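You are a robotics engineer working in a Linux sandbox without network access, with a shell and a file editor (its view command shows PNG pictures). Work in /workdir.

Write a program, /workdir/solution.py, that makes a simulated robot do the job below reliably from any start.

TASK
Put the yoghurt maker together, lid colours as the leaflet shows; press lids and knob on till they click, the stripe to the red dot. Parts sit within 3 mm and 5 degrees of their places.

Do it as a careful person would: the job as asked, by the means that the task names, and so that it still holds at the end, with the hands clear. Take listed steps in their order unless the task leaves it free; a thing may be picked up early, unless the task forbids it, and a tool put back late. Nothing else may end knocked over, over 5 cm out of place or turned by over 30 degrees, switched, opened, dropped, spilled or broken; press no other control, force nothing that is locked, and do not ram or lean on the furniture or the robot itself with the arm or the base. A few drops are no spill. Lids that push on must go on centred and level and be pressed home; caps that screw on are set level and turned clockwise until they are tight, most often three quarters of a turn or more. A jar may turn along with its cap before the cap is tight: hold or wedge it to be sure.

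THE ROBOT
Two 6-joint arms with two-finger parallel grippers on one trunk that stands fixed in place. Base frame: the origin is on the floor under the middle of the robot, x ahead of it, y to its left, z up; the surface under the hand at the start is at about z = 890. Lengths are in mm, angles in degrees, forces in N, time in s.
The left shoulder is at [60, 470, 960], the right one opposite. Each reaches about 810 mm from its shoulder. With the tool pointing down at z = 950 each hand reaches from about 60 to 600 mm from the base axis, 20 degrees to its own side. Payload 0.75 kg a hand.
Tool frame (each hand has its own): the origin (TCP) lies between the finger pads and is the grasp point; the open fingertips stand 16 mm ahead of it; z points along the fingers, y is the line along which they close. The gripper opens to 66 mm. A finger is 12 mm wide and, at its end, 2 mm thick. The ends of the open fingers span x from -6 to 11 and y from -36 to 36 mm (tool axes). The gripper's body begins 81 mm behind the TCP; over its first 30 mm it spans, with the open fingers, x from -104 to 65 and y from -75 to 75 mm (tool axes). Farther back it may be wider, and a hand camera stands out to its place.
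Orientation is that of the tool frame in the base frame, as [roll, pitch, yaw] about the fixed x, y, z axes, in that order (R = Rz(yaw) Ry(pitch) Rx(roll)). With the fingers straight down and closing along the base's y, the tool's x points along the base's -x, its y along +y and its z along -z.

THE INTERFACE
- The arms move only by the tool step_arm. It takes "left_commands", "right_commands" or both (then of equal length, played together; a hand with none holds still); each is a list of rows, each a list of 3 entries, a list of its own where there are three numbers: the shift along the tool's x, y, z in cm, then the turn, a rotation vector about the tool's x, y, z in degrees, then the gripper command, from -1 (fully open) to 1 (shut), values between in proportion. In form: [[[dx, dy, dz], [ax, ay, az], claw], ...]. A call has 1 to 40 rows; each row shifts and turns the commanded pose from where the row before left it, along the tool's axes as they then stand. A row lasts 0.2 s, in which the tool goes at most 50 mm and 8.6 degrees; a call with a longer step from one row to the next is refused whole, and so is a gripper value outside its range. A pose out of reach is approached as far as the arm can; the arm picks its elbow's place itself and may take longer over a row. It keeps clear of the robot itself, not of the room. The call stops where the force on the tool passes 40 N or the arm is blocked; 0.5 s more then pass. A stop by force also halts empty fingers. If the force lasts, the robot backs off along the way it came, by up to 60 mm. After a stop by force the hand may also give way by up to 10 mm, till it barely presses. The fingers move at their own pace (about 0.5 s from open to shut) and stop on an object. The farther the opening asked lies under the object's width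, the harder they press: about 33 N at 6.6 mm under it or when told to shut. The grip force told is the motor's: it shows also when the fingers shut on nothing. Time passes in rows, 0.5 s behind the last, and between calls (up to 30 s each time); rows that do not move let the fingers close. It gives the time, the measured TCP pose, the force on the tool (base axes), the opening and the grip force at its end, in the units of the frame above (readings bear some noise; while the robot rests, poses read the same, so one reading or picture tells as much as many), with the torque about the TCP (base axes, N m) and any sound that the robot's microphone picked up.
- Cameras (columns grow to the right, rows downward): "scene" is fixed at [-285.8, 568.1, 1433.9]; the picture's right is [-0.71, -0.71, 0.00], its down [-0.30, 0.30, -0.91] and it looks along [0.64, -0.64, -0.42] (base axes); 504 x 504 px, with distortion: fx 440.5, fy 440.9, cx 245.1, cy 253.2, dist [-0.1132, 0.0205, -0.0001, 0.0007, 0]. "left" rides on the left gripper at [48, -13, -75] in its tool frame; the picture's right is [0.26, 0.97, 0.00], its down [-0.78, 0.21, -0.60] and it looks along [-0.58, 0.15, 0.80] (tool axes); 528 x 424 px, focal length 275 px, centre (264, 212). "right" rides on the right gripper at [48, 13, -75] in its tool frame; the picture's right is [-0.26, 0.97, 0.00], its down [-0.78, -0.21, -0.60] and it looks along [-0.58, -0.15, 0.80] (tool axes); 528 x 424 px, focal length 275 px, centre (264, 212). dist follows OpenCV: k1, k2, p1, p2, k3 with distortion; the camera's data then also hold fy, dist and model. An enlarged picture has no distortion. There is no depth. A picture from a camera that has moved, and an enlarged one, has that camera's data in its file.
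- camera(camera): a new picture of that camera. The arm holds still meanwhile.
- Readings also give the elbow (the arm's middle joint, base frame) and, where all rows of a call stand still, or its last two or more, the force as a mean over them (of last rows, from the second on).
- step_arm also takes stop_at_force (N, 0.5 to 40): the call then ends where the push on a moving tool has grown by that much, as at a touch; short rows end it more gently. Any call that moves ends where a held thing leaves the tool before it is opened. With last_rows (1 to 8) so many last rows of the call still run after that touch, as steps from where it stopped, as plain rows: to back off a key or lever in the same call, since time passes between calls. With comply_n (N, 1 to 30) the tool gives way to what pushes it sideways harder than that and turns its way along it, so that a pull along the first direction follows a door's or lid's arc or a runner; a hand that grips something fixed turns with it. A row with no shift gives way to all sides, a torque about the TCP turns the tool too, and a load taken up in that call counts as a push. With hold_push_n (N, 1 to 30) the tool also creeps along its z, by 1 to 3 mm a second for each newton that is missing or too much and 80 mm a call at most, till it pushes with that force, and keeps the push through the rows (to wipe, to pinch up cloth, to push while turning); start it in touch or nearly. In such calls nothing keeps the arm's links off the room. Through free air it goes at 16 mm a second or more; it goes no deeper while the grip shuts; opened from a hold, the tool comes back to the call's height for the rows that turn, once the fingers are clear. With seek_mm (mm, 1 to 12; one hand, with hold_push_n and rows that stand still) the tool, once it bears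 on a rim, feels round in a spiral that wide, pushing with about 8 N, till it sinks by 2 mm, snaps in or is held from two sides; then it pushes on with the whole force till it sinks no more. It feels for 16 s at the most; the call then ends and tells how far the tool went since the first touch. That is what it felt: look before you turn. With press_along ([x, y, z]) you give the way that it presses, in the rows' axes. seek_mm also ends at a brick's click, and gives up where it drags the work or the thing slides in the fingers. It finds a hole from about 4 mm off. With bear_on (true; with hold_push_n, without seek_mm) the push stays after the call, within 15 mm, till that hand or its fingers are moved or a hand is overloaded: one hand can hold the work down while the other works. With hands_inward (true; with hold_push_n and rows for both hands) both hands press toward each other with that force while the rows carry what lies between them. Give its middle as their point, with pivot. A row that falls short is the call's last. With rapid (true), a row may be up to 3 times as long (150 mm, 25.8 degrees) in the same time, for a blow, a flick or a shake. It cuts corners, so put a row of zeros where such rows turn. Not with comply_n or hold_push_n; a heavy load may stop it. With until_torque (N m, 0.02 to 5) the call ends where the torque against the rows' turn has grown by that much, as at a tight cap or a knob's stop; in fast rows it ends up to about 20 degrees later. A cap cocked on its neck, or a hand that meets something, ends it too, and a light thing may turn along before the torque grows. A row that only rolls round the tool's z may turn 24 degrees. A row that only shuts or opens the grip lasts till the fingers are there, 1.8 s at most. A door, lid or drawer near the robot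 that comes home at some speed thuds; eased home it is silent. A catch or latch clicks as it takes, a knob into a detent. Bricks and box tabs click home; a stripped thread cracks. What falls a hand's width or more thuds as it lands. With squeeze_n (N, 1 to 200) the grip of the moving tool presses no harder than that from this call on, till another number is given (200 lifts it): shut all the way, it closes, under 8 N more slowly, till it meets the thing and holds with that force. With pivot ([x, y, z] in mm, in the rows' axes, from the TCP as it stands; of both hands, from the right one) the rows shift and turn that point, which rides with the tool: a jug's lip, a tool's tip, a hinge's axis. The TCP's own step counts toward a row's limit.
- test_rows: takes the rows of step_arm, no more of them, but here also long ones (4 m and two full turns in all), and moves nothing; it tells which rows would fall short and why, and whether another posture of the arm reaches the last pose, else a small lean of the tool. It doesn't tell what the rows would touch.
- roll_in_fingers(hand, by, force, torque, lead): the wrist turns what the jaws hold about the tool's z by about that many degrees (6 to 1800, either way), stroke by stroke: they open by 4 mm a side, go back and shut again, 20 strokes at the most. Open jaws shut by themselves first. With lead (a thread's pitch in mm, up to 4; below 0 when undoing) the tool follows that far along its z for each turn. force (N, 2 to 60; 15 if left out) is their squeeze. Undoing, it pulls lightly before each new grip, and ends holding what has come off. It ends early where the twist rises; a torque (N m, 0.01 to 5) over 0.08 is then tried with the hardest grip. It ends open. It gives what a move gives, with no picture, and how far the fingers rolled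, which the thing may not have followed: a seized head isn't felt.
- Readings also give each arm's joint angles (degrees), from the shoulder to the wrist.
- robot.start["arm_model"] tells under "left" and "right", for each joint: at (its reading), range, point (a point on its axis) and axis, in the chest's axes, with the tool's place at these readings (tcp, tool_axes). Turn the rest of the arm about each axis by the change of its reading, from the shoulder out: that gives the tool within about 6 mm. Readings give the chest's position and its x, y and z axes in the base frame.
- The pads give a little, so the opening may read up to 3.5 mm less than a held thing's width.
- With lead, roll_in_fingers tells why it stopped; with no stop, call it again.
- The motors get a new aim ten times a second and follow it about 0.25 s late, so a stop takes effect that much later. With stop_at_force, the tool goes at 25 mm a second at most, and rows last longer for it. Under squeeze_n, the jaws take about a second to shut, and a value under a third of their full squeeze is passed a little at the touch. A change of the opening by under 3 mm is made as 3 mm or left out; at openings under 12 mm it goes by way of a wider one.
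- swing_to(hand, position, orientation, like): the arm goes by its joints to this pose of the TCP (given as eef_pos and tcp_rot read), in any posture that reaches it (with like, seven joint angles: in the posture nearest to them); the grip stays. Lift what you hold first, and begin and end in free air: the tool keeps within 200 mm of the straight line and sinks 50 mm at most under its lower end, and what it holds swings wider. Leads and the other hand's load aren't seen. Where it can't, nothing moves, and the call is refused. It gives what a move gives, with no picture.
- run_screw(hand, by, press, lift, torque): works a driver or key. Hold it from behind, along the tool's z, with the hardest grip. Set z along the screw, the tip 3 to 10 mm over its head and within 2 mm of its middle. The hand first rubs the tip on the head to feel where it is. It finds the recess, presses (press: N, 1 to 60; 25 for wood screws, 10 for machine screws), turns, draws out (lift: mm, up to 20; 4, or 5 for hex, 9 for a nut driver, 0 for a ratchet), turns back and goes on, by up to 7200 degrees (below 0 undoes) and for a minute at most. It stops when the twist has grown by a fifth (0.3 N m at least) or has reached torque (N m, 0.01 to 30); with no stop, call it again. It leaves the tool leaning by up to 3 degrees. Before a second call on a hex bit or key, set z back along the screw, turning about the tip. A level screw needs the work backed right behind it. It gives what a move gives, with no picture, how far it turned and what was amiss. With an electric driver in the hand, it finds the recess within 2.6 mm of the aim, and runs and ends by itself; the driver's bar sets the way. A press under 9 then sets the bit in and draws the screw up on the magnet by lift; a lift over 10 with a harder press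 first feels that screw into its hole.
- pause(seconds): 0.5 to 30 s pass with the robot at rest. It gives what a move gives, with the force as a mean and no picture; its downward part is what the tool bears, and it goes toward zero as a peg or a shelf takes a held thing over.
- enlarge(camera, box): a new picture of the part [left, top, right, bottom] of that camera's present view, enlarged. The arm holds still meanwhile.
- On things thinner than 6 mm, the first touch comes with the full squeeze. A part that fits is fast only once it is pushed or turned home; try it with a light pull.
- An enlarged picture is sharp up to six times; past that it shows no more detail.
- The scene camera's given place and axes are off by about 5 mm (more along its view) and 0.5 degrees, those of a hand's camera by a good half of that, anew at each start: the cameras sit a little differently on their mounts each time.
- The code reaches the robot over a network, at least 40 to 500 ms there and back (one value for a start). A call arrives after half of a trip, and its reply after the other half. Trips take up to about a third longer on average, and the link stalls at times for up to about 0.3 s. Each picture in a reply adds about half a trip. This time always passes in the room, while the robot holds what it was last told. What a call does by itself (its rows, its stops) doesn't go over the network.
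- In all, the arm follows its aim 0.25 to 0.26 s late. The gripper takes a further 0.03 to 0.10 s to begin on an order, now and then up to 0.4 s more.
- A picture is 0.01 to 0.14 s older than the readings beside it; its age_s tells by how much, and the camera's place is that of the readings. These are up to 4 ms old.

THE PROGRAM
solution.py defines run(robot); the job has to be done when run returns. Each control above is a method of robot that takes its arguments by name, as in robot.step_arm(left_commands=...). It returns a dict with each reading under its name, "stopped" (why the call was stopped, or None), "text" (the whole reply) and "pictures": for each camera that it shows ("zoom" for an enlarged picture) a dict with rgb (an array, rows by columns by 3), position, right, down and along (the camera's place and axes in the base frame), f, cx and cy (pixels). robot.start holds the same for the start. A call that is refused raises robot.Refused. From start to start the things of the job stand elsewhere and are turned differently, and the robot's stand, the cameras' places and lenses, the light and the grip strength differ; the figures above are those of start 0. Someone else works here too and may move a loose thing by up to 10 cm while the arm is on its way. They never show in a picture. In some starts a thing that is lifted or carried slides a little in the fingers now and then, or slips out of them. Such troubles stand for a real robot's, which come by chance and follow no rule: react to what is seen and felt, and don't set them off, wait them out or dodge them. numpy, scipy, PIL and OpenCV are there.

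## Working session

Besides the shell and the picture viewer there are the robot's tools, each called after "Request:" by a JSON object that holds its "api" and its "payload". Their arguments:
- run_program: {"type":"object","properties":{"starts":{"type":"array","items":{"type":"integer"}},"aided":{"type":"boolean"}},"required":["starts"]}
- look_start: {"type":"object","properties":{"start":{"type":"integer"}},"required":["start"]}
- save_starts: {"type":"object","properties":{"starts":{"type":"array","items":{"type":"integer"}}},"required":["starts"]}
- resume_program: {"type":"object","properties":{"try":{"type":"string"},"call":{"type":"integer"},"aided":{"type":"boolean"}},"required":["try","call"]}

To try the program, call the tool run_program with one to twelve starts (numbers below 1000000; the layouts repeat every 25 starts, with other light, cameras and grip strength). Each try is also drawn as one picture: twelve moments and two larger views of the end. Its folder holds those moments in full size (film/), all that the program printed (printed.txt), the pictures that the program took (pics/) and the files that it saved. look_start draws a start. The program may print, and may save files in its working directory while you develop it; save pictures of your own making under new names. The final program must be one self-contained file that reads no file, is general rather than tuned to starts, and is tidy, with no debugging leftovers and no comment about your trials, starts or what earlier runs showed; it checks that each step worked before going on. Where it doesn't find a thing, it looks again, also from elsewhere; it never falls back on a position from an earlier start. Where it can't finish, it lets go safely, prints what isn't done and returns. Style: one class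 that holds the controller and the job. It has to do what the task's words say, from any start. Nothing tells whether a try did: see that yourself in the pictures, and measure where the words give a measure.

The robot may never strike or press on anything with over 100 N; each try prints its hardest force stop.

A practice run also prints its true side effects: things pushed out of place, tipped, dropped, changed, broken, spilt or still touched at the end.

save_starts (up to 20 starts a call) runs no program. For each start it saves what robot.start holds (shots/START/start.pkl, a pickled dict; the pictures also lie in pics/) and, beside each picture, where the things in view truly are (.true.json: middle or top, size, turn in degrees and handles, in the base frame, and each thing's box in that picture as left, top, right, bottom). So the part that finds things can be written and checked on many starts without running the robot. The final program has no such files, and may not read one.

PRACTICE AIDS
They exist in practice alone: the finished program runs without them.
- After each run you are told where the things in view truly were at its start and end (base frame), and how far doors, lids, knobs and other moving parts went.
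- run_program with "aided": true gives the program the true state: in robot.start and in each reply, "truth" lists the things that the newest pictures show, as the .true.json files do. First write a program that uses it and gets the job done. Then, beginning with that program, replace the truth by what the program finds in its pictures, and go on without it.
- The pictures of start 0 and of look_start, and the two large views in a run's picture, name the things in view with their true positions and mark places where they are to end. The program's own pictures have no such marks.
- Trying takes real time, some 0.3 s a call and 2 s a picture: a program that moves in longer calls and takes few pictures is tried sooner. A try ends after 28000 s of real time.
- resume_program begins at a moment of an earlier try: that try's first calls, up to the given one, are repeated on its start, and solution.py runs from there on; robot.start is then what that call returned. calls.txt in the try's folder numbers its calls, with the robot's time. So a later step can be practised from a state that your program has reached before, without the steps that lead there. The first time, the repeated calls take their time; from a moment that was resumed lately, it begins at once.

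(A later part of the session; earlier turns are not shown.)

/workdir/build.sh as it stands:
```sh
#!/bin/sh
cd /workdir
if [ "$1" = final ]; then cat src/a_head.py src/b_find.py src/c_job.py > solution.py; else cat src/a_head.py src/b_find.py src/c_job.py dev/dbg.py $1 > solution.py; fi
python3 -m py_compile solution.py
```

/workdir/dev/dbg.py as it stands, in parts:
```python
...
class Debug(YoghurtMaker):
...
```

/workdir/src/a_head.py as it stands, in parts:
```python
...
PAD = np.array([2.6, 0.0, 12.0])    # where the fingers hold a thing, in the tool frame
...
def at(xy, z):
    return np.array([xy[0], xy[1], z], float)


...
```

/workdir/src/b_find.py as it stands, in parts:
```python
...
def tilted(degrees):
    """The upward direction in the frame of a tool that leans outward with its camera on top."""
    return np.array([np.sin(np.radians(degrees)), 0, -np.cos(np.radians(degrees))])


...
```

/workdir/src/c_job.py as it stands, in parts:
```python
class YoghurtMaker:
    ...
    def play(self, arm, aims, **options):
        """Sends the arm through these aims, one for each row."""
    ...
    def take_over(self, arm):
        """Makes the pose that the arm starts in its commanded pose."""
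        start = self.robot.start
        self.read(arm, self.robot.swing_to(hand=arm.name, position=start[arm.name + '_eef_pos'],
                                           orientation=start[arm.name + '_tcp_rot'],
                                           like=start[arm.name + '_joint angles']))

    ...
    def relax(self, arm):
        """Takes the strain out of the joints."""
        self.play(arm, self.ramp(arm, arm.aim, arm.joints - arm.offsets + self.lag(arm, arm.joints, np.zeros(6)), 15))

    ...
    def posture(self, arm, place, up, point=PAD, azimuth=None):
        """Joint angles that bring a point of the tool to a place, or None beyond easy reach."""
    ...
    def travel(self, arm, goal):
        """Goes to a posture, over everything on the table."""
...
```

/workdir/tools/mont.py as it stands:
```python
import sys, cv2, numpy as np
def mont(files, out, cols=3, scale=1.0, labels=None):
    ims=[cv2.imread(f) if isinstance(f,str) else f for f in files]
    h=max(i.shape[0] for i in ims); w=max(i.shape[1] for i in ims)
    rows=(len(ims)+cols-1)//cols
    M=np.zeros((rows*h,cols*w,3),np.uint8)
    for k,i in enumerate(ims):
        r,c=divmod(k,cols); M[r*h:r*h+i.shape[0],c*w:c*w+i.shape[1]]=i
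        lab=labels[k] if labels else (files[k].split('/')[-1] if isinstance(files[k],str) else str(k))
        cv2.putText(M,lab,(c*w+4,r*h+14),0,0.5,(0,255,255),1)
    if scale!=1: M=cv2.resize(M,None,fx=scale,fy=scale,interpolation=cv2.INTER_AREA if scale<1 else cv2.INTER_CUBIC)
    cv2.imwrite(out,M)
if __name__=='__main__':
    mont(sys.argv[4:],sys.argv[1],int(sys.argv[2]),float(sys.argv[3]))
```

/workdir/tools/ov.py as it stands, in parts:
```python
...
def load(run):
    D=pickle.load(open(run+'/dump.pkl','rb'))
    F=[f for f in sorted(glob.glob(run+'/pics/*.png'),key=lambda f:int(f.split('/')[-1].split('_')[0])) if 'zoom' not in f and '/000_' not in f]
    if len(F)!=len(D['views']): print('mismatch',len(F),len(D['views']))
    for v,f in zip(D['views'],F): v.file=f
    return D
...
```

```bash
cd /workdir && awk '/== the green lid/,/== the knob/' runs/020_start3/log.txt | cut -c1-230 | grep -v "^\[[0-9 ]*\]    fits" | head -130
```

```text
[355 630] == the green lid
[358 637]  measure lid True [ 380.52 -404.38  908.02] d [2.52 0.62 1.02] (0.76/1.00 [-0.5 -0.4  1. ]) TRUE n jar lid [385.0, -409.0] yaw -21.0 tilt 0 z [894.0, 907.0]
[360 639]  measure lid True [ 380.66 -404.51  908.32] d [ 0.14 -0.13  0.31] (0.78/1.00 [ 0.1 -0.1  0.3]) TRUE n jar lid [385.0, -409.0] yaw -21.0 tilt 0 z [894.0, 907.0]
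[363 644]  hover [ 380.66 -404.51  902.82] calls 3 miss [-0.08  0.18] h 20.0 tilt 34 
[365 648]  lower calls 2 above -0.4 miss [ 0.8  -1.45] F [-7.3, -1.1, 3.8]
[366 650]   #NEWPLACE yoghurt maker base [431.0, -26.0, 913.0] -81.0 0
[366 650]   #NEWPLACE green jar lid [424.0, -376.0, 900.0] 75.0 0
[366 650]   #NEWPLACE blue jar lid [502.0, -356.0, 900.0] -87.0 0
[366 650]   TEXT step_arm ['stopped in row 3 (right hand): the held thing left the tool; the commanded pose is now the measured one']
[366 650] !! SETBACK RuntimeError: the right arm stopped: stopped in row 3 (right hand): the held thing left the tool; the commanded pose is now the measured one
[371 658]  measure lid True [ 418.42 -371.12  908.42] d [37.76 33.38  0.09] (0.74/1.00 [3.8 4.4 0.1]) TRUE n jar lid [424.0, -376.0] yaw 75.0 tilt 0 z [894.0, 907.0]
[375 665]  measure lid True [ 419.43 -370.9   907.95] d [ 1.01  0.22 -0.47] (0.73/1.00 [ 0.   0.2 -0.5]) TRUE n jar lid [424.0, -376.0] yaw 75.0 tilt 0 z [894.0, 907.0]
[378 670]  hover [ 419.43 -370.9   902.45] calls 3 miss [ 0.5  -0.19] h 20.6 tilt 34 
[380 674]  lower calls 2 above 2.0 miss [ 1.44 -0.18] F [-8.3, -1.1, 6.0]
[381 675]  grip 51.0 moved [ 0.66 -0.33 -0.94]
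[385 684]  load [ 4.45 -0.07  8.46] d [ 0.74 -0.07  1.03] at [ 472.6   -29.04 1033.22] (0.79/0.77 [ 0.5  1.1 -0.5]) (0.79/0.77 [ 0.5  1.1 -0.5]) (0.79/0.77 [ 0.6  1.1 -0.4]) TRUE n jar lid [479.0, -33.0] yaw 118.0 tilt 0 z [1021.0
[385 684]  base None (0.39/0.45 [5.1 9.6 0. ]) ('TRUE', array([460.63, -21.31]), 9.0)
[387 686]  load [4.73 0.39 8.22] d [ 0.29  0.45 -0.23] at [ 438.82  -25.31 1034.97] (0.82/0.78 [ 0.5 -0.1  0.4]) (0.82/0.78 [ 0.5 -0.1  0.3]) (0.82/0.78 [ 0.4 -0.1  0.3]) TRUE n jar lid [445.0, -29.0] yaw 121.0 tilt 0 z [1023.0, 1
[387 686]  base None (0.22/0.45 [ 5.8 -2.1  0. ]) ('TRUE', array([460.63, -21.31]), 9.0)
[389 688]  load [4.52 0.15 8.47] d [-0.21 -0.24  0.24] at [ 505.21  -35.33 1033.99] (0.78/0.79 [-0.2  0.1 -0.3]) (0.78/0.79 [-0.2  0.1 -0.3]) (0.78/0.79 [-0.2  0.1 -0.3]) TRUE n jar lid [512.0, -39.0] yaw 115.0 tilt 0 z [1022.0, 1
[389 688]  base None (0.42/0.49 [ 4.9  9.9 -0. ]) ('TRUE', array([460.63, -21.31]), 9.0)
[391 691]  base (array([454.1, -19.2, 936. ]), 10.5, array([-0., -0.])) (0.72/0.36 [5.  9.5 0. ]) ('TRUE', array([460.63, -21.31]), 9.0)
[393 693]  base (array([453.63, -19.34, 936.  ]), 9.3, array([-0., -0.])) (0.76/0.51 [-0.5 -0.1 -0. ]) ('TRUE', array([460.63, -21.31]), 9.0)
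[393 693] !! SETBACK RuntimeError: the base had moved
[395 695]  load [4.59 0.02 8.13] d [ 0.07 -0.13 -0.34] at [ 471.66  -13.89 1035.78] (0.76/0.77 [-0.2 -0.1  0.3]) (0.76/0.77 [-0.1 -0.   0.2]) (0.76/0.77 [-0.1  0.   0.2]) TRUE n jar lid [478.0, -17.0] yaw 119.0 tilt 0 z [1023.0, 1
[395 695]  base (array([453.99, -18.91, 936.  ]), 9.3, array([-0., -0.])) (0.76/0.45 [ 0.4  0.4 -0. ]) ('TRUE', array([460.63, -21.31]), 9.0)
[403 709]  hover [509.36  26.64 994.  ] calls 8 miss [-0.74  0.26] h 6.7 tilt 34 
[404 709]  load [4.7  0.15 8.73] d [0.11 0.14 0.6 ] at [ 507.93   26.71 1013.13] (0.77/0.76 [ 0.3  0.3 -0.4]) (0.77/0.76 [ 0.3  0.3 -0.5]) (0.77/0.76 [ 0.3  0.3 -0.5]) TRUE n jar lid [514.0, 23.0] yaw 119.0 tilt 1 z [1001.0, 1015.
[405 711]  lower calls 1 above 0.2 miss [-1.25 -0.22] F [-13.2, -12.7, -0.6]
[405 711]  release foot [508.1   26.42 993.2 ]
[409 716]  base (array([453.86, -18.99, 936.  ]), 9.3, array([-0.,  0.])) (0.73/0.68 [ 0.2  0.4 -0. ]) ('TRUE', array([460.63, -21.31]), 9.0)
[409 716]  measure lid True [ 506.74   26.37 1000.29] d [-2.23  0.13  2.29] (0.68/1.00 [-0.2  0.1  2.3]) TRUE n jar lid [514.0, 23.0] yaw 120.0 tilt 14 z [982.0, 1009.0]
[409 716]  spot [59.51 36.23] -9.344231375092562
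[410 718]  grip 0.0 moved [0.48 0.36 1.22]
[412 722]  hover [ 506.74   26.37 1000.29] calls 2 miss [ 0.05 -0.77] h 12.1 tilt 36 
[413 724]  lower calls 1 above 6.2 miss [ 0.39 -0.58] F [-0.9, -2.1, 9.6]
[414 728]   press moved [ 0.72 -0.08 -0.18] F [-16.9, -18.3, 16.7] False
[415 729]   press moved [ 1.01  0.01 -0.26] F [9.6, 7.0, 37.3] False
[416 731]   press moved [ 0.38 -0.17  0.35] F [-5.1, -6.4, 5.9] False
[418 735] !! SETBACK RuntimeError: the lid did not click
[420 737]  base (array([453.92, -19.15, 936.  ]), 9.3, array([-0.,  0.])) (0.73/0.66 [ 0.3  0.2 -0. ]) ('TRUE', array([460.63, -21.31]), 9.0)
[420 737]  measure lid True [ 507.19   26.46 1000.43] d [-1.79  0.22  2.43] (0.70/1.00 [0.2 0.2 2.4]) TRUE n jar lid [514.0, 23.0] yaw 120.0 tilt 14 z [982.0, 1009.0]
[420 737]  spot [59.94 36.4 ] -9.344231375092562
[422 738]  measure lid True [ 507.12   26.38 1000.89] d [-0.07 -0.08  0.47] (0.69/1.00 [-0.1 -0.1  0.5]) TRUE n jar lid [514.0, 23.0] yaw 120.0 tilt 14 z [982.0, 1009.0]
[424 741]  measure lid True [ 507.94   26.54 1000.87] d [ 0.82  0.16 -0.03] (0.71/1.00 [-0.2  0.2 -0. ]) TRUE n jar lid [514.0, 23.0] yaw 120.0 tilt 14 z [982.0, 1009.0]
[425 743]  hover [507.94  26.54 995.37] calls 1 miss [-0.67 -0.36] h 20.8 tilt 36 
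[426 745]  lower calls 1 above -3.6 miss [-0.51 -0.41] F [-18.9, -20.2, -7.0]
[427 747]  grip 50.5 moved [ 0.79  0.5  -0.39]
[433 762]  hover [ 419.43 -370.9   900.  ] calls 4 miss [-1.53 -0.  ] h 11.2 tilt 35 
[434 764]  lower calls 1 above 4.5 miss [-0.54 -0.12] F [-7.4, -1.9, 7.1]
[434 764]  release foot [ 418.9  -371.01  898.51]
[436 768] !! SETBACK RuntimeError: the lid lay askew
[440 774]  measure lid True [ 420.44 -372.46  907.8 ] d [ 1.59 -1.48  0.8 ] (0.72/1.00 [ 0.6 -0.5  0.8]) TRUE n jar lid [425.0, -378.0] yaw 87.0 tilt 0 z [894.0, 907.0]
[442 776]  measure lid True [ 421.05 -372.48  907.97] d [ 0.61 -0.01  0.17] (0.73/1.00 [ 0.6 -0.   0.2]) TRUE n jar lid [425.0, -378.0] yaw 87.0 tilt 0 z [894.0, 907.0]
[442 776]  hover [ 421.05 -372.48  902.47] calls 0 miss [-0.78  0.03] h 20.4 tilt 36 
[444 781]  lower calls 2 above 1.9 miss [-0.03 -0.88] F [-2.8, -2.3, 8.8]
[445 782]  grip 50.3 moved [ 0.77  0.08 -0.75]
[449 792]  load [ 5.64 -0.12  8.81] d [ 0.72 -0.12  0.47] at [ 475.01  -16.17 1032.3 ] (0.75/0.77 [0.3 0.8 0. ]) (0.75/0.77 [0.3 0.8 0. ]) (0.75/0.77 [ 0.3  0.8 -0. ]) TRUE n jar lid [481.0, -20.0] yaw 120.0 tilt 1 z [1019.0, 1033
[449 792]  base (array([454.07, -18.63, 936.  ]), 9.3, array([-0.,  0.])) (0.77/0.45 [ 0.4  0.7 -0. ]) ('TRUE', array([460.63, -21.31]), 9.0)
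[457 804]  hover [509.44  26.91 994.  ] calls 8 miss [0.96 0.74] h 16.3 tilt 36 
[458 804]  load [6.03 0.34 9.08] d [0.39 0.46 0.27] at [ 509.39   26.65 1023.13] (0.79/0.79 [0.6 0.2 0. ]) (0.79/0.79 [ 0.6  0.2 -0. ]) (0.79/0.79 [ 0.6  0.2 -0. ]) TRUE n jar lid [516.0, 23.0] yaw 120.0 tilt 2 z [1010.0, 1025.0]
[459 807]  lower calls 1 above -2.5 miss [1.71 0.16] F [2.2, 2.3, 7.2]
[459 807]  release foot [511.16  27.07 990.49]
[463 812]  base (array([454.05, -18.85, 936.  ]), 9.3, array([-0.,  0.])) (0.73/0.66 [ 0.4  0.5 -0. ]) ('TRUE', array([460.63, -21.31]), 9.0)
[463 812]  measure lid True [510.2   27.62 996.61] d [ 1.23  1.38 -1.39] (0.74/1.00 [ 0.2  0.4 -1.4]) TRUE n jar lid [517.0, 24.0] yaw 120.0 tilt 0 z [985.0, 998.0]
[463 812]  spot [62.92 36.79] -9.344231375092562
[464 814]  grip 0.0 moved [ 0.56 -0.48  4.91]
[466 818]  hover [510.2   27.62 996.61] calls 2 miss [0.2  0.09] h 9.6 tilt 36 
[467 820]  lower calls 1 above 2.8 miss [1.68 1.13] F [-6.5, -6.1, 4.2]
[468 824]   TEXT step_arm ['heard: snap']
[468 824]   press moved [-0.29 -1.11 -1.8 ] F [-19.4, -20.9, 12.8] True
[469 825]   press moved [ 0.49 -0.08 -1.07] F [9.6, 8.9, 13.6] True
[471 829] == the red lid
[475 840]  measure lid True [376.61 353.7  904.23] d [-2.39 -0.3  -2.77] (0.84/1.00 [-0.4 -1.3 -2.8]) TRUE d jar lid [373.0, 356.0] yaw 106.0 tilt 0 z [894.0, 907.0]
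[477 842]  measure lid True [376.28 353.45 904.59] d [-0.33 -0.25  0.35] (0.83/1.00 [-0.3 -0.2  0.4]) TRUE d jar lid [373.0, 356.0] yaw 106.0 tilt 0 z [894.0, 907.0]
[478 844]  hover [376.28 353.45 899.09] calls 1 miss [-0.14  0.27] h 20.3 tilt 34 
[480 848]  lower calls 2 above 0.6 miss [0.84 0.87] F [0.0, 1.5, 4.5]
[481 849]  grip 51.0 moved [-0.09 -1.28 -0.12]
[485 859]  load [ 5.84 -0.19  7.38] d [ 1.12 -0.19 -0.01] at [ 370.38  -25.5  1034.57] (0.89/0.79 [ 0.5 -0.8  0.6]) (0.89/0.79 [ 0.5 -0.8  0.6]) (0.89/0.79 [ 0.5 -0.8  0.6]) TRUE d jar lid [365.0, -24.0] yaw 67.0 tilt 0 z [1021.0,
[485 859]  base None (0.20/0.18 [ 0.3 -4.2  0. ]) ('TRUE', array([460.63, -21.31]), 9.0)
[487 861]  load [ 5.84 -0.16  7.29] d [-0.    0.03 -0.09] at [ 378.5     3.27 1034.45] (0.88/0.79 [-0.   0.   0.1]) (0.88/0.79 [-0.   0.   0.1]) (0.88/0.79 [-0.   0.   0.1]) TRUE d jar lid [374.0, 5.0] yaw 69.0 tilt 0 z [1022.0, 1
[487 861]  base None (0.16/0.19 [-3.4 -3.9  0. ]) ('TRUE', array([460.63, -21.31]), 9.0)
[489 863]  load [ 5.88 -0.06  7.39] d [0.04 0.1  0.1 ] at [ 355.86  -59.59 1035.48] (0.84/0.78 [-0.1 -0.1 -0.1]) (0.84/0.78 [-0.1 -0.1 -0.1]) (0.84/0.78 [-0.1 -0.1 -0.1]) TRUE d jar lid [351.0, -57.0] yaw 64.0 tilt 0 z [1022.0, 10
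[489 863]  base None (0.35/0.19 [ 2.2 -5.  -0. ]) ('TRUE', array([460.63, -21.31]), 9.0)
[491 866]  base (array([464.64, -23.76, 936.  ]), 7.9, array([0., 0.])) (0.63/0.55 [ 5.  10.3 -0. ]) ('TRUE', array([460.63, -21.31]), 9.0)
[493 869]  base (array([465.66, -25.67, 936.  ]), 8.7, array([-0., -0.])) (0.74/0.48 [ 1.  -1.9  0. ]) ('TRUE', array([460.63, -21.31]), 9.0)
[493 869] !! SETBACK RuntimeError: the base had moved
[496 873]  load [ 5.78 -0.16  7.44] d [-0.1  -0.1   0.05] at [ 378.56  -24.15 1034.34] (0.87/0.79 [ 0.1  0.1 -0.1]) (0.87/0.79 [ 0.1  0.1 -0.1]) (0.87/0.79 [ 0.1  0.1 -0.1]) TRUE d jar lid [373.0, -22.0] yaw 67.0 tilt 0 z [1021.0,
[496 873]  base (array([465.72, -24.1 , 936.  ]), 8.6, array([0., 0.])) (0.75/0.22 [ 0.1  1.6 -0. ]) ('TRUE', array([460.63, -21.31]), 9.0)
[498 876]  hover [408.68 -68.27 994.  ] calls 2 miss [-0.46 -0.05] h 11.1 tilt 34 
[499 876]  load [ 6.05 -0.21  7.28] d [ 0.27 -0.05 -0.16] at [ 407.45  -67.8  1018.28] (0.88/0.79 [ 0.1 -0.1  0.3]) (0.88/0.79 [ 0.1 -0.1  0.3]) (0.88/0.79 [ 0.1 -0.1  0.2]) TRUE d jar lid [403.0, -65.0] yaw 68.0 tilt 1 z [1004.0,
[500 879]  lower calls 1 above 0.4 miss [-0.69 -0.14] F [-13.3, 18.7, -4.2]
[500 879]  release foot [407.99 -68.41 993.41]
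[505 895]  base (array([454.1 , -18.36, 936.  ]), 9.3, array([-0., -0.])) (0.72/0.48 [ 0.5  1.  -0. ]) ('TRUE', array([460.63, -21.31]), 9.0)
[505 895]  measure lid True [398.43 -62.71 996.56] d [ 1.3   1.49 -1.44] (0.86/1.00 [ 0.3  0.5 -1.4]) TRUE d jar lid [404.0, -67.0] yaw 68.0 tilt 0 z [985.0, 998.0]
[505 895]  spot [-62.12 -34.75] -9.344231375092562
[506 897]  grip 0.0 moved [0.92 0.88 0.87]
[509 902]  hover [398.43 -62.71 996.56] calls 3 miss [ 0.44 -0.34] h 10.5 tilt 34 
[510 904]  lower calls 1 above 3.0 miss [ 0.6 -0.9] F [-3.0, -3.7, 6.9]
[511 906]   TEXT step_arm ['heard: snap']
[511 906]   press moved [ 0.37  0.54 -1.66] F [-6.3, -9.3, 20.0] True
[512 908]   press moved [ 0.03  0.46 -1.24] F [-6.8, -8.3, 0.5] True
[514 912] == the blue lid
[517 918]  measure lid True [ 497.8  -353.89  908.08] d [39.8  28.11  1.08] (0.78/1.00 [2.8 3.1 1.1]) TRUE e jar lid [504.0, -359.0] yaw -87.0 tilt 0 z [894.0, 907.0]
[521 925]  measure lid True [ 499.15 -353.59  907.73] d [ 1.34  0.3  -0.34] (0.82/1.00 [ 0.3  0.3 -0.3]) TRUE e jar lid [504.0, -359.0] yaw -87.0 tilt 0 z [894.0, 907.0]
[522 927]  hover [ 499.15 -353.59  902.23] calls 1 miss [-0.32 -0.33] h 19.1 tilt 34 
[523 929]  lower calls 1 above 0.5 miss [-0.3  -0.82] F [-4.5, -3.6, 2.0]
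[524 931]  grip 50.7 moved [0.27 1.38 0.  ]
[528 940]  load [6.49 0.16 8.04] d [1.31 0.16 0.28] at [ 410.42    7.35 1033.56] (0.82/0.77 [0.7 1.1 0.5]) (0.81/0.77 [0.6 1.1 0.5]) (0.81/0.77 [0.6 1.1 0.4]) TRUE e jar lid [416.0, 4.0] yaw -48.0 tilt 0 z [1021.0, 1035.0]
[528 940]  base (array([454.32, -18.04, 936.  ]), 9.3, array([-0., -0.])) (0.76/0.44 [ 0.7  1.3 -0. ]) ('TRUE', array([460.63, -21.31]), 9.0)
[531 945]  hover [442.19  52.88 994.  ] calls 3 miss [ 0.23 -0.12] h 13.7 tilt 34 
[532 945]  load [6.98 0.18 7.68] d [ 0.49  0.02 -0.36] at [ 440.94   51.99 1021.26] (0.78/0.78 [0.1 0.2 0.6]) (0.78/0.78 [0.1 0.2 0.6]) (0.78/0.78 [0.1 0.2 0.5]) TRUE e jar lid [447.0, 49.0] yaw -48.0 tilt 2 z [1008.0, 1023.0]
[533 948]  lower calls 1 above -1.4 miss [0.4  0.72] F [-4.2, -6.5, 1.5]
[533 948]  release foot [442.58  53.6  991.63]
[537 953]  base (array([454.56, -19.02, 936.  ]), 9.3, array([-0.,  0.])) (0.70/0.50 [0.9 0.3 0. ]) ('TRUE', array([460.63, -21.31]), 9.0)
[537 953]  measure lid True [442.94  52.81 996.83] d [ 1.53  1.25 -1.17] (0.80/1.00 [-0.5  0.2 -1.2]) TRUE e jar lid [449.0, 50.0] yaw -48.0 tilt 0 z [985.0, 998.0]
[537 953]  spot [ 0.19 72.77] -9.344231375092562
[538 955]  grip 0.0 moved [-0.53  0.13  0.15]
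[539 958]  hover [442.94  52.81 996.83] calls 1 miss [ 0.13 -0.25] h 10.3 tilt 34 
[540 960]  lower calls 1 above 2.7 miss [0.74 0.84] F [-12.0, -17.6, -1.9]
[541 963]   TEXT step_arm ['heard: snap']
[541 963]   press moved [ 0.38 -0.66 -1.91] F [-2.9, -6.6, 21.5] True
[542 964]   press moved [ 0.55 -0.24 -0.99] F [-15.9, -19.9, -3.0] True
[544 968] == the purple lid
[548 979]  measure lid True [388.55 277.99 904.49] d [-1.45 -0.01 -2.51] (0.75/1.00 [ 0.5 -1.  -2.5]) TRUE e jar lid [385.0, 280.0] yaw -90.0 tilt 0 z [894.0, 907.0]
[550 982]  measure lid True [388.51 277.78 904.85] d [-0.04 -0.21  0.36] (0.75/1.00 [-0.  -0.2  0.4]) TRUE e jar lid [385.0, 280.0] yaw -90.0 tilt 0 z [894.0, 907.0]
[552 985]  hover [388.51 277.78 899.35] calls 2 miss [-0.02 -0.36] h 20.1 tilt 34 
[554 989]  lower calls 2 above 1.2 miss [ 0.06 -0.84] F [-2.4, 1.2, 4.1]
[555 990]  grip 51.0 moved [ 0.1  -0.29 -0.11]
[559 998]  load [ 4.88 -0.26  7.56] d [ 0.55 -0.26 -0.28] at [ 364.63   44.45 1036.92] (0.82/0.76 [ 0.4 -0.2  0.5]) (0.81/0.76 [ 0.3 -0.2  0.5]) (0.81/0.76 [ 0.3 -0.2  0.5]) TRUE e jar lid [360.0, 46.0] yaw -114.0 tilt 0 z [1025.0
```

```bash
cd /workdir && cat tools/ov.py | head -40; python3 tools/ov.py runs/020_start3 358 360 371 375 raw; cp view/a.png view/b.png; python3 tools/ov.py runs/020_start2 379 381 415 417 raw; grep -n "^36[3-7]" runs/020_start3/calls.txt | cut -c1-300
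```

```text
import sys,pickle,glob,numpy as np,cv2
sys.path.insert(0,'/workdir/tools')
from mont import mont
exec(open('/workdir/src/a_head.py').read()+open('/workdir/src/b_find.py').read())
def load(run):
    D=pickle.load(open(run+'/dump.pkl','rb'))
    F=[f for f in sorted(glob.glob(run+'/pics/*.png'),key=lambda f:int(f.split('/')[-1].split('_')[0])) if 'zoom' not in f and '/000_' not in f]
    if len(F)!=len(D['views']): print('mismatch',len(F),len(D['views']))
    for v,f in zip(D['views'],F): v.file=f
    return D
def img(v): return cv2.imread(v.file)
def overlay(v,which=None,S=2,crop=None,draw=True):
    im=cv2.resize(img(v),None,fx=S,fy=S,interpolation=cv2.INTER_CUBIC)
    cols=[(0,0,255),(0,255,0),(255,0,0),(0,255,255),(255,0,255),(255,255,0)]
    for i,(p,s,pl,ax) in enumerate(v.fits):
        if not draw or which is not None and i not in which: continue
        w=Record(**{**vars(v),'place':pl,'axes':ax})
        for q in project(w,p): cv2.circle(im,tuple(((q+0.5)*S-0.5).round().astype(int)),0 if S<3 else 1,cols[i%6],-1)
    if crop: im=im[crop[1]*S:crop[3]*S,crop[0]*S:crop[2]*S]
    cv2.putText(im,str(v.call),(30,30),0,0.7,(0,0,255),2)
    return im
if __name__=='__main__':
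    D=load(sys.argv[1]); calls=[int(a) for a in sys.argv[2:] if a.isdigit()]
    ims=[overlay(v,draw='raw' not in sys.argv) for v in D['views'] if v.call in calls]
    mont(ims,'/workdir/view/a.png',min(2,len(ims)),0.75 if len(ims)>2 else 1)
363:363 643.9 s step_arm
364:364 646.4 s step_arm
365:365 647.9 s step_arm
366:366 649.7 s step_arm
367:367 650.6 s step_arm
```

View /workdir/view/b.png

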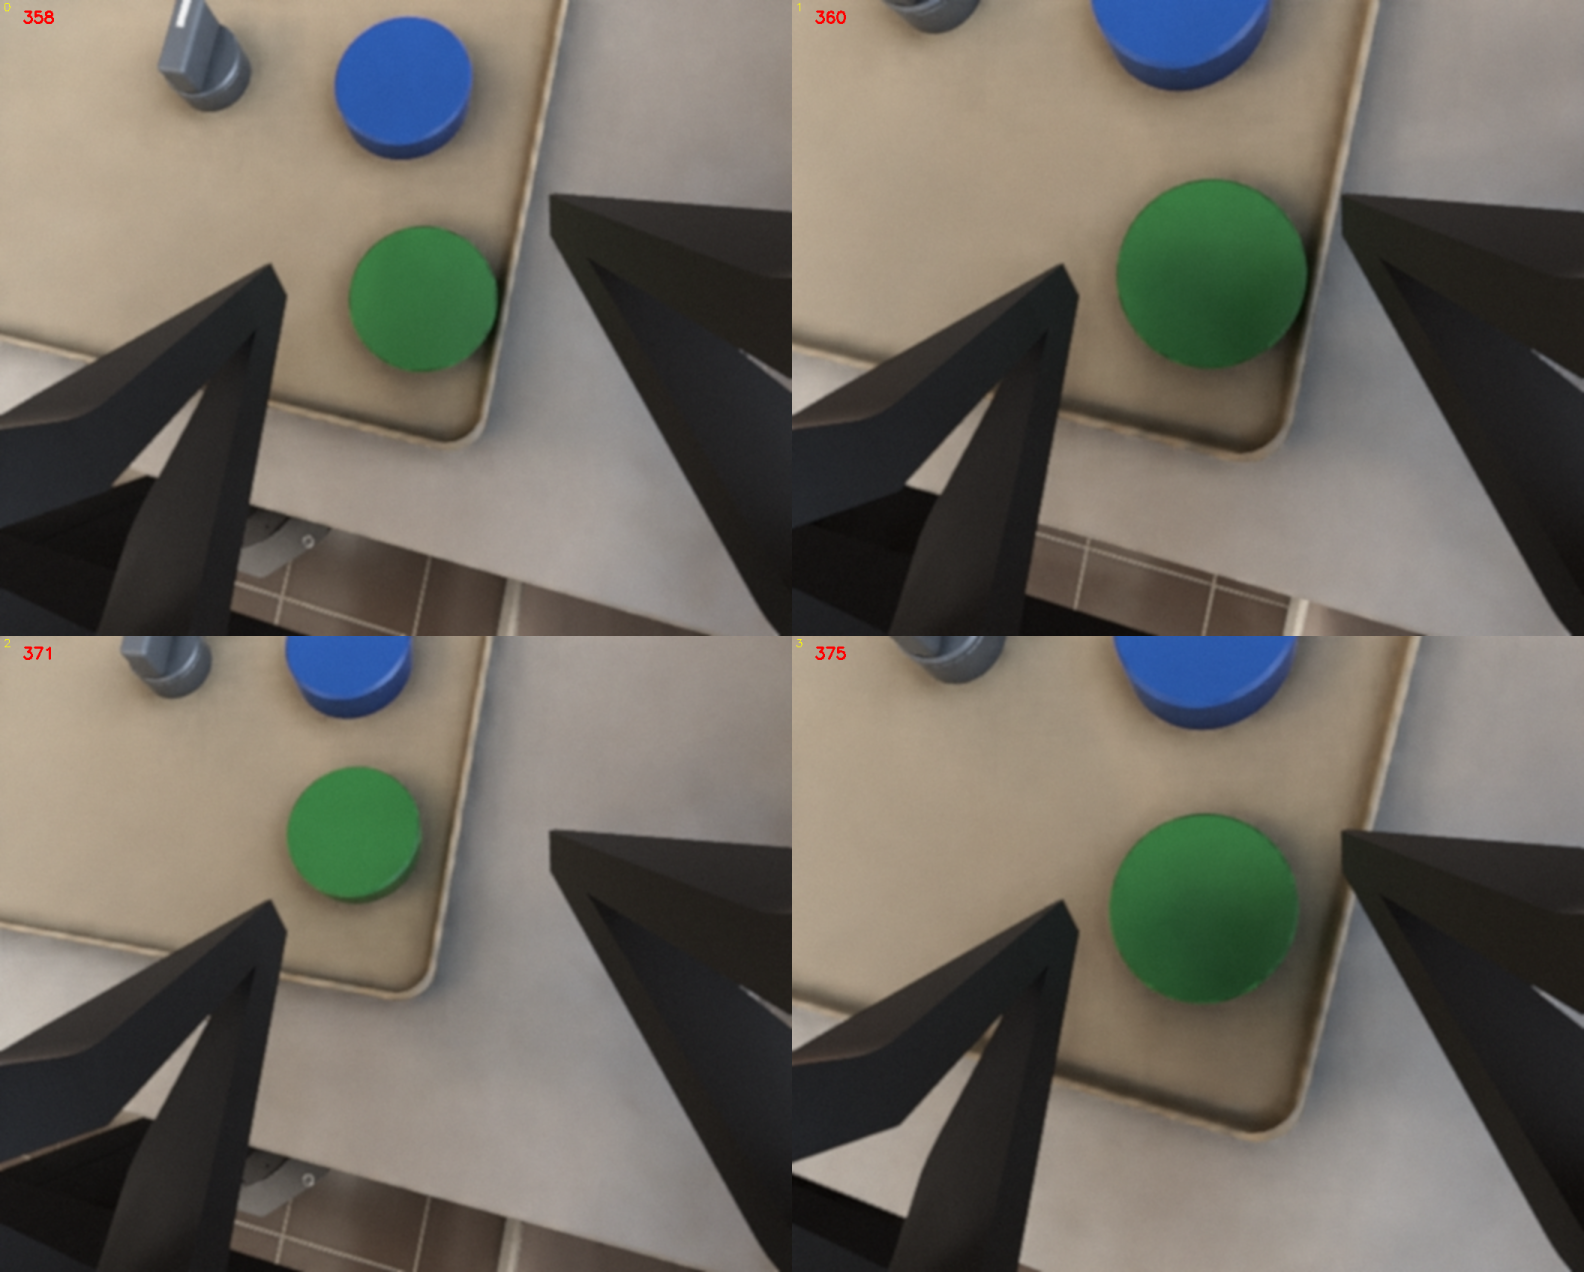

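View /workdir/view/a.png

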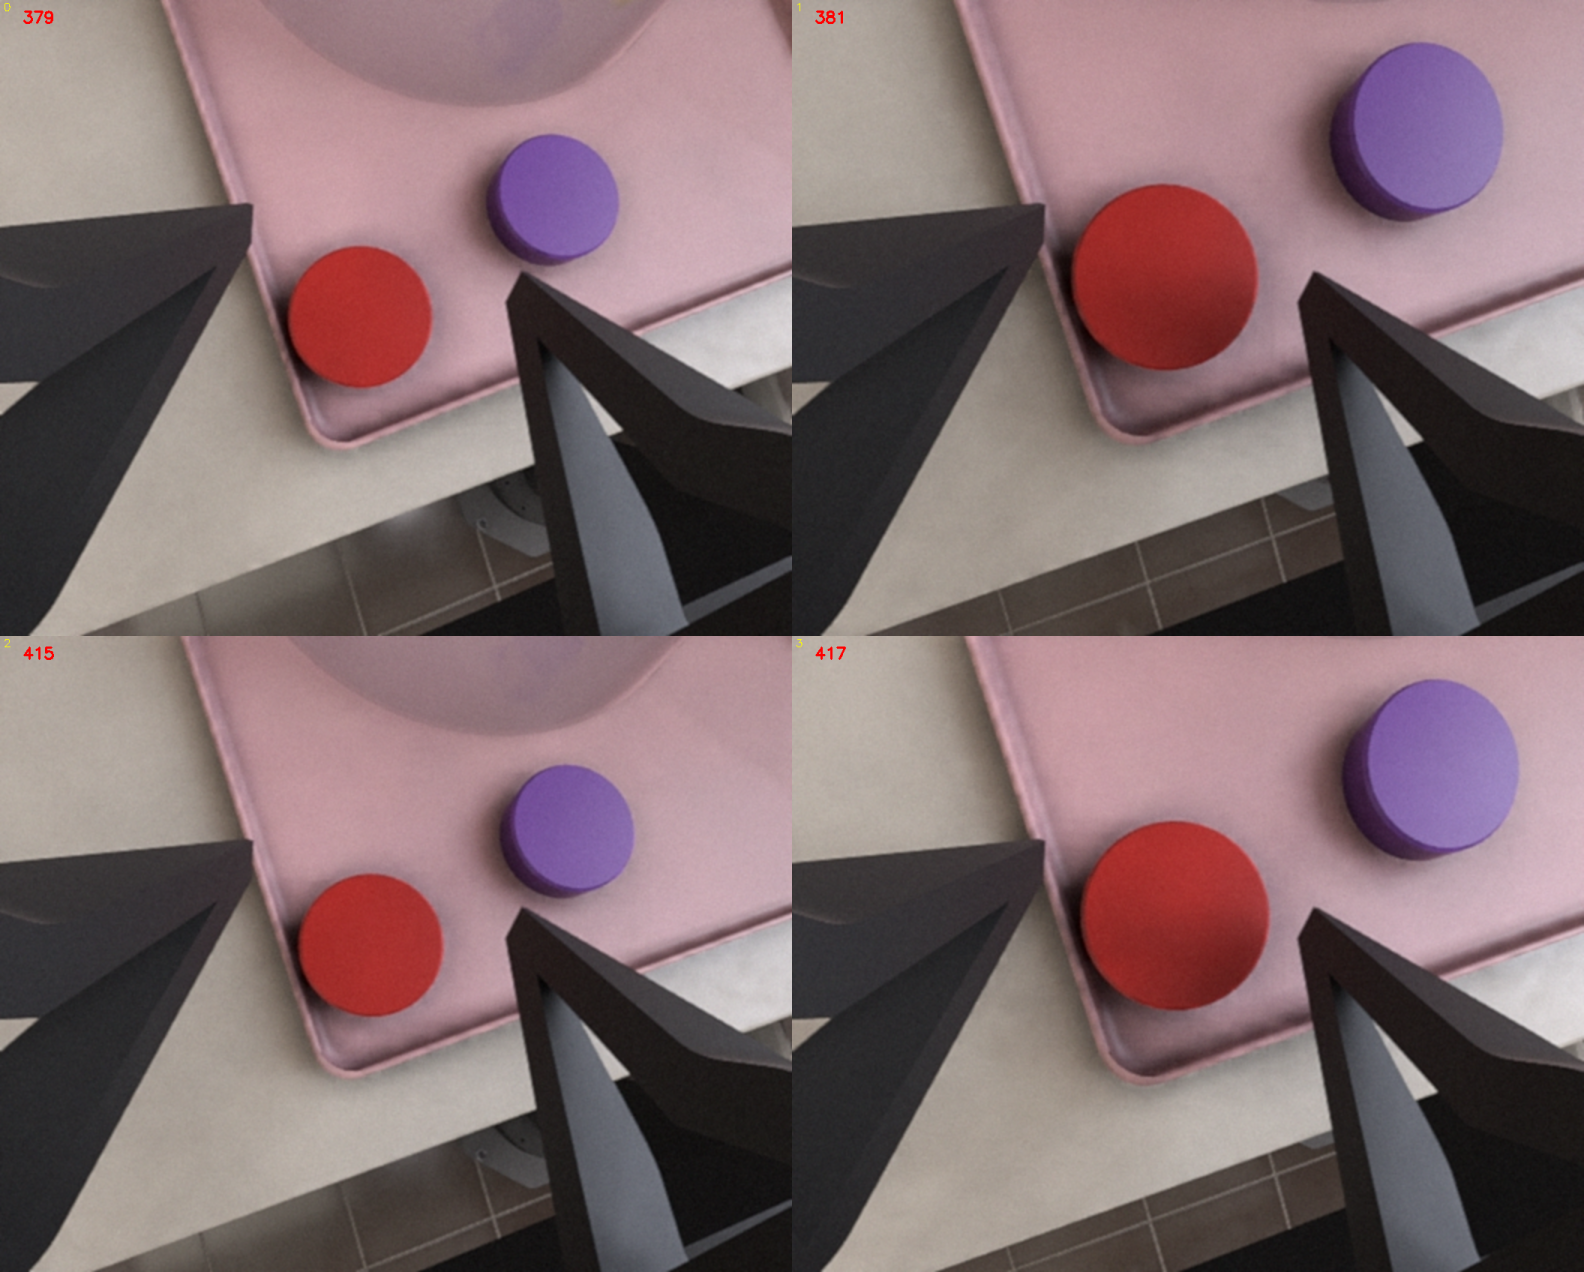

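```bash
cd /workdir && cat > tools/gaps.py <<'EOF'
import json,glob,numpy as np
for s in range(25):
    T={}
    for f in glob.glob(f'shots/{s}/pics/*.true.json')+glob.glob(f'shots/{s}/*.true.json'):
        d=json.load(open(f)); d=d['things'] if isinstance(d,dict) else d
        for t in d: T[(t['name'],tuple(t['centre']))]=t
    T=list(T.values())
    if s==0: print([t for t in T if 'tray' in t['name']])
    trays=[t for t in T if 'tray' in t['name']]
    out=[]
    for t in T:
        if 'lid' in t['name'] or 'knob' in t['name']:
            best=None
            for tr in trays:
                a=np.radians(tr['yaw']); R=np.array([[np.cos(a),np.sin(a)],[-np.sin(a),np.cos(a)]])
                p=R@(np.array(t['centre'][:2])-tr['centre'][:2]); g=np.array(tr['size'][:2])/2-np.abs(p)
                if best is None or g.min()>best.min(): best=g
            if best.min()<42: out.append((t['name'][:4],best.round().tolist()))
    J=[np.array(t['centre'][:2]) for t in T if t['name']=='yoghurt jar']
    jj=min(np.linalg.norm(a-b) for i,a in enumerate(J) for b in J[:i])
    S=[t for t in T if 'lid' in t['name'] or 'knob' in t['name']]
    ll=min((np.linalg.norm(np.array(a['centre'][:2])-b['centre'][:2]),a['name'][:4],b['name'][:4]) for i,a in enumerate(S) for b in S[:i])
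    print(s,len(T),[t['yaw'] for t in trays],'jj %.0f'%jj,'ll %.0f %s %s'%ll,out)
EOF
python3 tools/gaps.py
cat > dev/x_hy.py <<'EOF'
def _asm(self):
    right=arm=self.right
    self.take_over(right)
    out=[]
    for place,tilt,az in ((at((330,-50),1090),0,185),(at((515,0),1090),34,None),(at((400,-380),1090),34,45)):
        self.travel(arm,self.posture(arm,place,tilted(tilt),PAD,az)); self.relax(arm)
        a0=arm.aim.copy(); rec=[]
        seq=list(np.arange(0.15,2,0.15))+[None]*2+list(np.arange(1.8,0.7,-0.15))+[None]*2+list(np.arange(0.6,-2.5,-0.15))+[None]*2+list(np.arange(-2.25,0.5,0.15))
        for d in seq:
            if d is None: self.play(arm,[arm.aim]*20)
            else: self.play(arm,[a0+d]*2)
            rec.append(np.r_[CLOCK[0],arm.aim-a0,arm.joints-a0])
        out.append(np.array(rec))
    pickle.dump(out,open('hy.pkl','wb'))
Debug.assemble=_asm
EOF
./build.sh dev/x_hy.py
```

```text
[]Traceback (most recent call last):
  File "/workdir/tools/gaps.py", line 18, in <module>
    if best.min()<42: out.append((t['name'][:4],best.round().tolist()))
       ^^^^^^^^
AttributeError: 'NoneType' object has no attribute 'min'
```

Request:
{"api": "run_program", "payload": {"starts": [1], "aided": true}}

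```text
start 1: the program crashed; ended at 1 s after 1 calls; force stops 0; side effects: none; picture: runs/021_start1/film.png
truly, at the start (base frame, mm): yoghurt maker base middle [468.0, -20.0, 913.0], turned -88.0 degrees; yoghurt jar middle [625.0, -215.0, 928.0], turned -90.0 degrees; yoghurt jar middle [625.0, -300.0, 928.0], turned -90.0 degrees; yoghurt jar middle [625.0, -385.0, 928.0], turned -90.0 degrees; yoghurt jar middle [545.0, -215.0, 928.0], turned -90.0 degrees; yoghurt jar middle [545.0, -300.0, 928.0], turned -90.0 degrees; yoghurt jar middle [550.0, -403.0, 928.0], turned -80.0 degrees; yoghurt jar middle [465.0, -215.0, 928.0], turned -90.0 degrees; yoghurt maker cover middle [551.0, 273.0, 948.0], turned -89.0 degrees; red jar lid middle [379.0, 360.0, 900.0], turned -89.0 degrees; orange jar lid middle [385.0, -215.0, 900.0], turned -90.0 degrees; yellow jar lid middle [382.0, 180.0, 900.0], turned -89.0 degrees; green jar lid middle [385.0, -385.0, 900.0], turned -90.0 degrees; blue jar lid middle [465.0, -385.0, 900.0], turned -90.0 degrees; purple jar lid middle [359.0, 290.0, 900.0], turned 91.0 degrees; black jar lid middle [385.0, -300.0, 900.0], turned -90.0 degrees
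truly, at the end (base frame, mm): yoghurt maker base middle [468.0, -20.0, 913.0], turned -88.0 degrees; yoghurt jar middle [625.0, -215.0, 928.0], turned -90.0 degrees; yoghurt jar middle [625.0, -300.0, 928.0], turned -90.0 degrees; yoghurt jar middle [625.0, -385.0, 928.0], turned -90.0 degrees; yoghurt jar middle [545.0, -215.0, 928.0], turned -90.0 degrees; yoghurt jar middle [545.0, -300.0, 928.0], turned -90.0 degrees; yoghurt jar middle [550.0, -403.0, 928.0], turned -80.0 degrees; yoghurt jar middle [465.0, -215.0, 928.0], turned -90.0 degrees; yoghurt maker cover middle [551.0, 273.0, 948.0], turned -89.0 degrees; red jar lid middle [379.0, 360.0, 900.0], turned -89.0 degrees; orange jar lid middle [385.0, -215.0, 900.0], turned -90.0 degrees; yellow jar lid middle [382.0, 180.0, 900.0], turned -89.0 degrees; green jar lid middle [385.0, -385.0, 900.0], turned -90.0 degrees; blue jar lid middle [465.0, -385.0, 900.0], turned -90.0 degrees; purple jar lid middle [359.0, 290.0, 900.0], turned 91.0 degrees; black jar lid middle [385.0, -300.0, 900.0], turned -90.0 degrees
Traceback (most recent call last):
  File "solution.py", line 1291, in run
    try: job.assemble()
         ~~~~~~~~~~~~^^
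  File "solution.py", line 1301, in _asm
    self.travel(arm,self.posture(arm,place,tilted(tilt),PAD,az)); self.relax(arm)
    ~~~~~~~~~~~^^^^^^^^^^^^^^^^^^^^^^^^^^^^^^^^^^^^^^^^^^^^^^^^^
  File "solution.py", line 638, in travel
    raise RuntimeError(f'the place is beyond the reach of the {arm.name} arm')
RuntimeError: the place is beyond the reach of the right arm
```

```bash
cd /workdir && sed -i 's/((at((330,-50),1090),0,185),(at((515,0),1090),34,None),(at((400,-380),1090),34,45))/((at((320,-50),1020),0,185),(at((500,0),1040),36,None),(at((400,-380),1060),34,45))/' dev/x_hy.py && ./build.sh dev/x_hy.py; ls shots | head -30; ls -R shots/3 | head -20; python3 -c "
import json,glob
f=glob.glob('shots/3/**/*.true.json',recursive=True); print(f); d=json.load(open(f[0])); print(str(d)[:600])"; grep -l tray shots/*/pics/*.true.json | wc -l
```

```text
0
1
10
11
12
13
14
15
16
17
18
19
2
20
21
22
23
24
3
4
5
6
7
8
9
shots/3:
pics
start.pkl

shots/3/pics:
000_left.json
000_left.png
000_left.true.json
000_right.json
000_right.png
000_right.true.json
000_scene.json
000_scene.png
000_scene.true.json
['shots/3/pics/000_scene.true.json', 'shots/3/pics/000_right.true.json', 'shots/3/pics/000_left.true.json']
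{'time_s': 0.0, 'things': [{'name': 'yoghurt maker base', 'centre': [510.0, -11.0, 913.0], 'size': [228.0, 288.0, 46.0], 'yaw': -92.0, 'tilt': 0, 'foot_top_z': [890.0, 936.0], 'box': [150, 270, 274, 315]}, {'name': 'yoghurt jar', 'centre': [625.0, -215.0, 928.0], 'size': [50.0, 50.0, 68.0], 'yaw': -90.0, 'tilt': 0, 'foot_top_z': [894.0, 962.0], 'box': [168, 249, 187, 275]}, {'name': 'yoghurt jar', 'centre': [625.0, -300.0, 928.0], 'size': [50.0, 50.0, 68.0], 'yaw': -90.0, 'tilt': 0, 'foot_top_z': [894.0, 962.0], 'box': [173, 241, 192, 268]}, {'name': 'yoghurt jar', 'centre': [625.0, -385.0, 92
0
```

Request:
{"api": "run_program", "payload": {"starts": [1], "aided": true}}

```text
start 1: the program ran to its end; ended at 281 s after 210 calls; force stops 0; side effects: none; picture: runs/022_start1/film.png
truly, at the start (base frame, mm): yoghurt maker base middle [468.0, -20.0, 913.0], turned -88.0 degrees; yoghurt jar middle [625.0, -215.0, 928.0], turned -90.0 degrees; yoghurt jar middle [625.0, -300.0, 928.0], turned -90.0 degrees; yoghurt jar middle [625.0, -385.0, 928.0], turned -90.0 degrees; yoghurt jar middle [545.0, -215.0, 928.0], turned -90.0 degrees; yoghurt jar middle [545.0, -300.0, 928.0], turned -90.0 degrees; yoghurt jar middle [550.0, -403.0, 928.0], turned -80.0 degrees; yoghurt jar middle [465.0, -215.0, 928.0], turned -90.0 degrees; yoghurt maker cover middle [551.0, 273.0, 948.0], turned -89.0 degrees; red jar lid middle [379.0, 360.0, 900.0], turned -89.0 degrees; orange jar lid middle [385.0, -215.0, 900.0], turned -90.0 degrees; yellow jar lid middle [382.0, 180.0, 900.0], turned -89.0 degrees; green jar lid middle [385.0, -385.0, 900.0], turned -90.0 degrees; blue jar lid middle [465.0, -385.0, 900.0], turned -90.0 degrees; purple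 jar lid middle [359.0, 290.0, 900.0], turned 91.0 degrees; black jar lid middle [385.0, -300.0, 900.0], turned -90.0 degrees
truly, at the end (base frame, mm): yoghurt maker base middle [468.0, -20.0, 913.0], turned -88.0 degrees; yoghurt jar middle [625.0, -215.0, 928.0], turned -90.0 degrees; yoghurt jar middle [625.0, -300.0, 928.0], turned -90.0 degrees; yoghurt jar middle [625.0, -385.0, 928.0], turned -90.0 degrees; yoghurt jar middle [545.0, -215.0, 928.0], turned -90.0 degrees; yoghurt jar middle [545.0, -300.0, 928.0], turned -90.0 degrees; yoghurt jar middle [550.0, -403.0, 928.0], turned -80.0 degrees; yoghurt jar middle [465.0, -215.0, 928.0], turned -90.0 degrees; yoghurt maker cover middle [551.0, 273.0, 948.0], turned -89.0 degrees; red jar lid middle [379.0, 360.0, 900.0], turned -89.0 degrees; orange jar lid middle [385.0, -215.0, 900.0], turned -90.0 degrees; yellow jar lid middle [382.0, 180.0, 900.0], turned -89.0 degrees; green jar lid middle [385.0, -385.0, 900.0], turned -90.0 degrees; blue jar lid middle [465.0, -385.0, 900.0], turned -90.0 degrees; purple jar lid middle [359.0, 290.0, 900.0], turned 91.0 degrees; black jar lid middle [385.0, -300.0, 900.0], turned -90.0 degrees
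```

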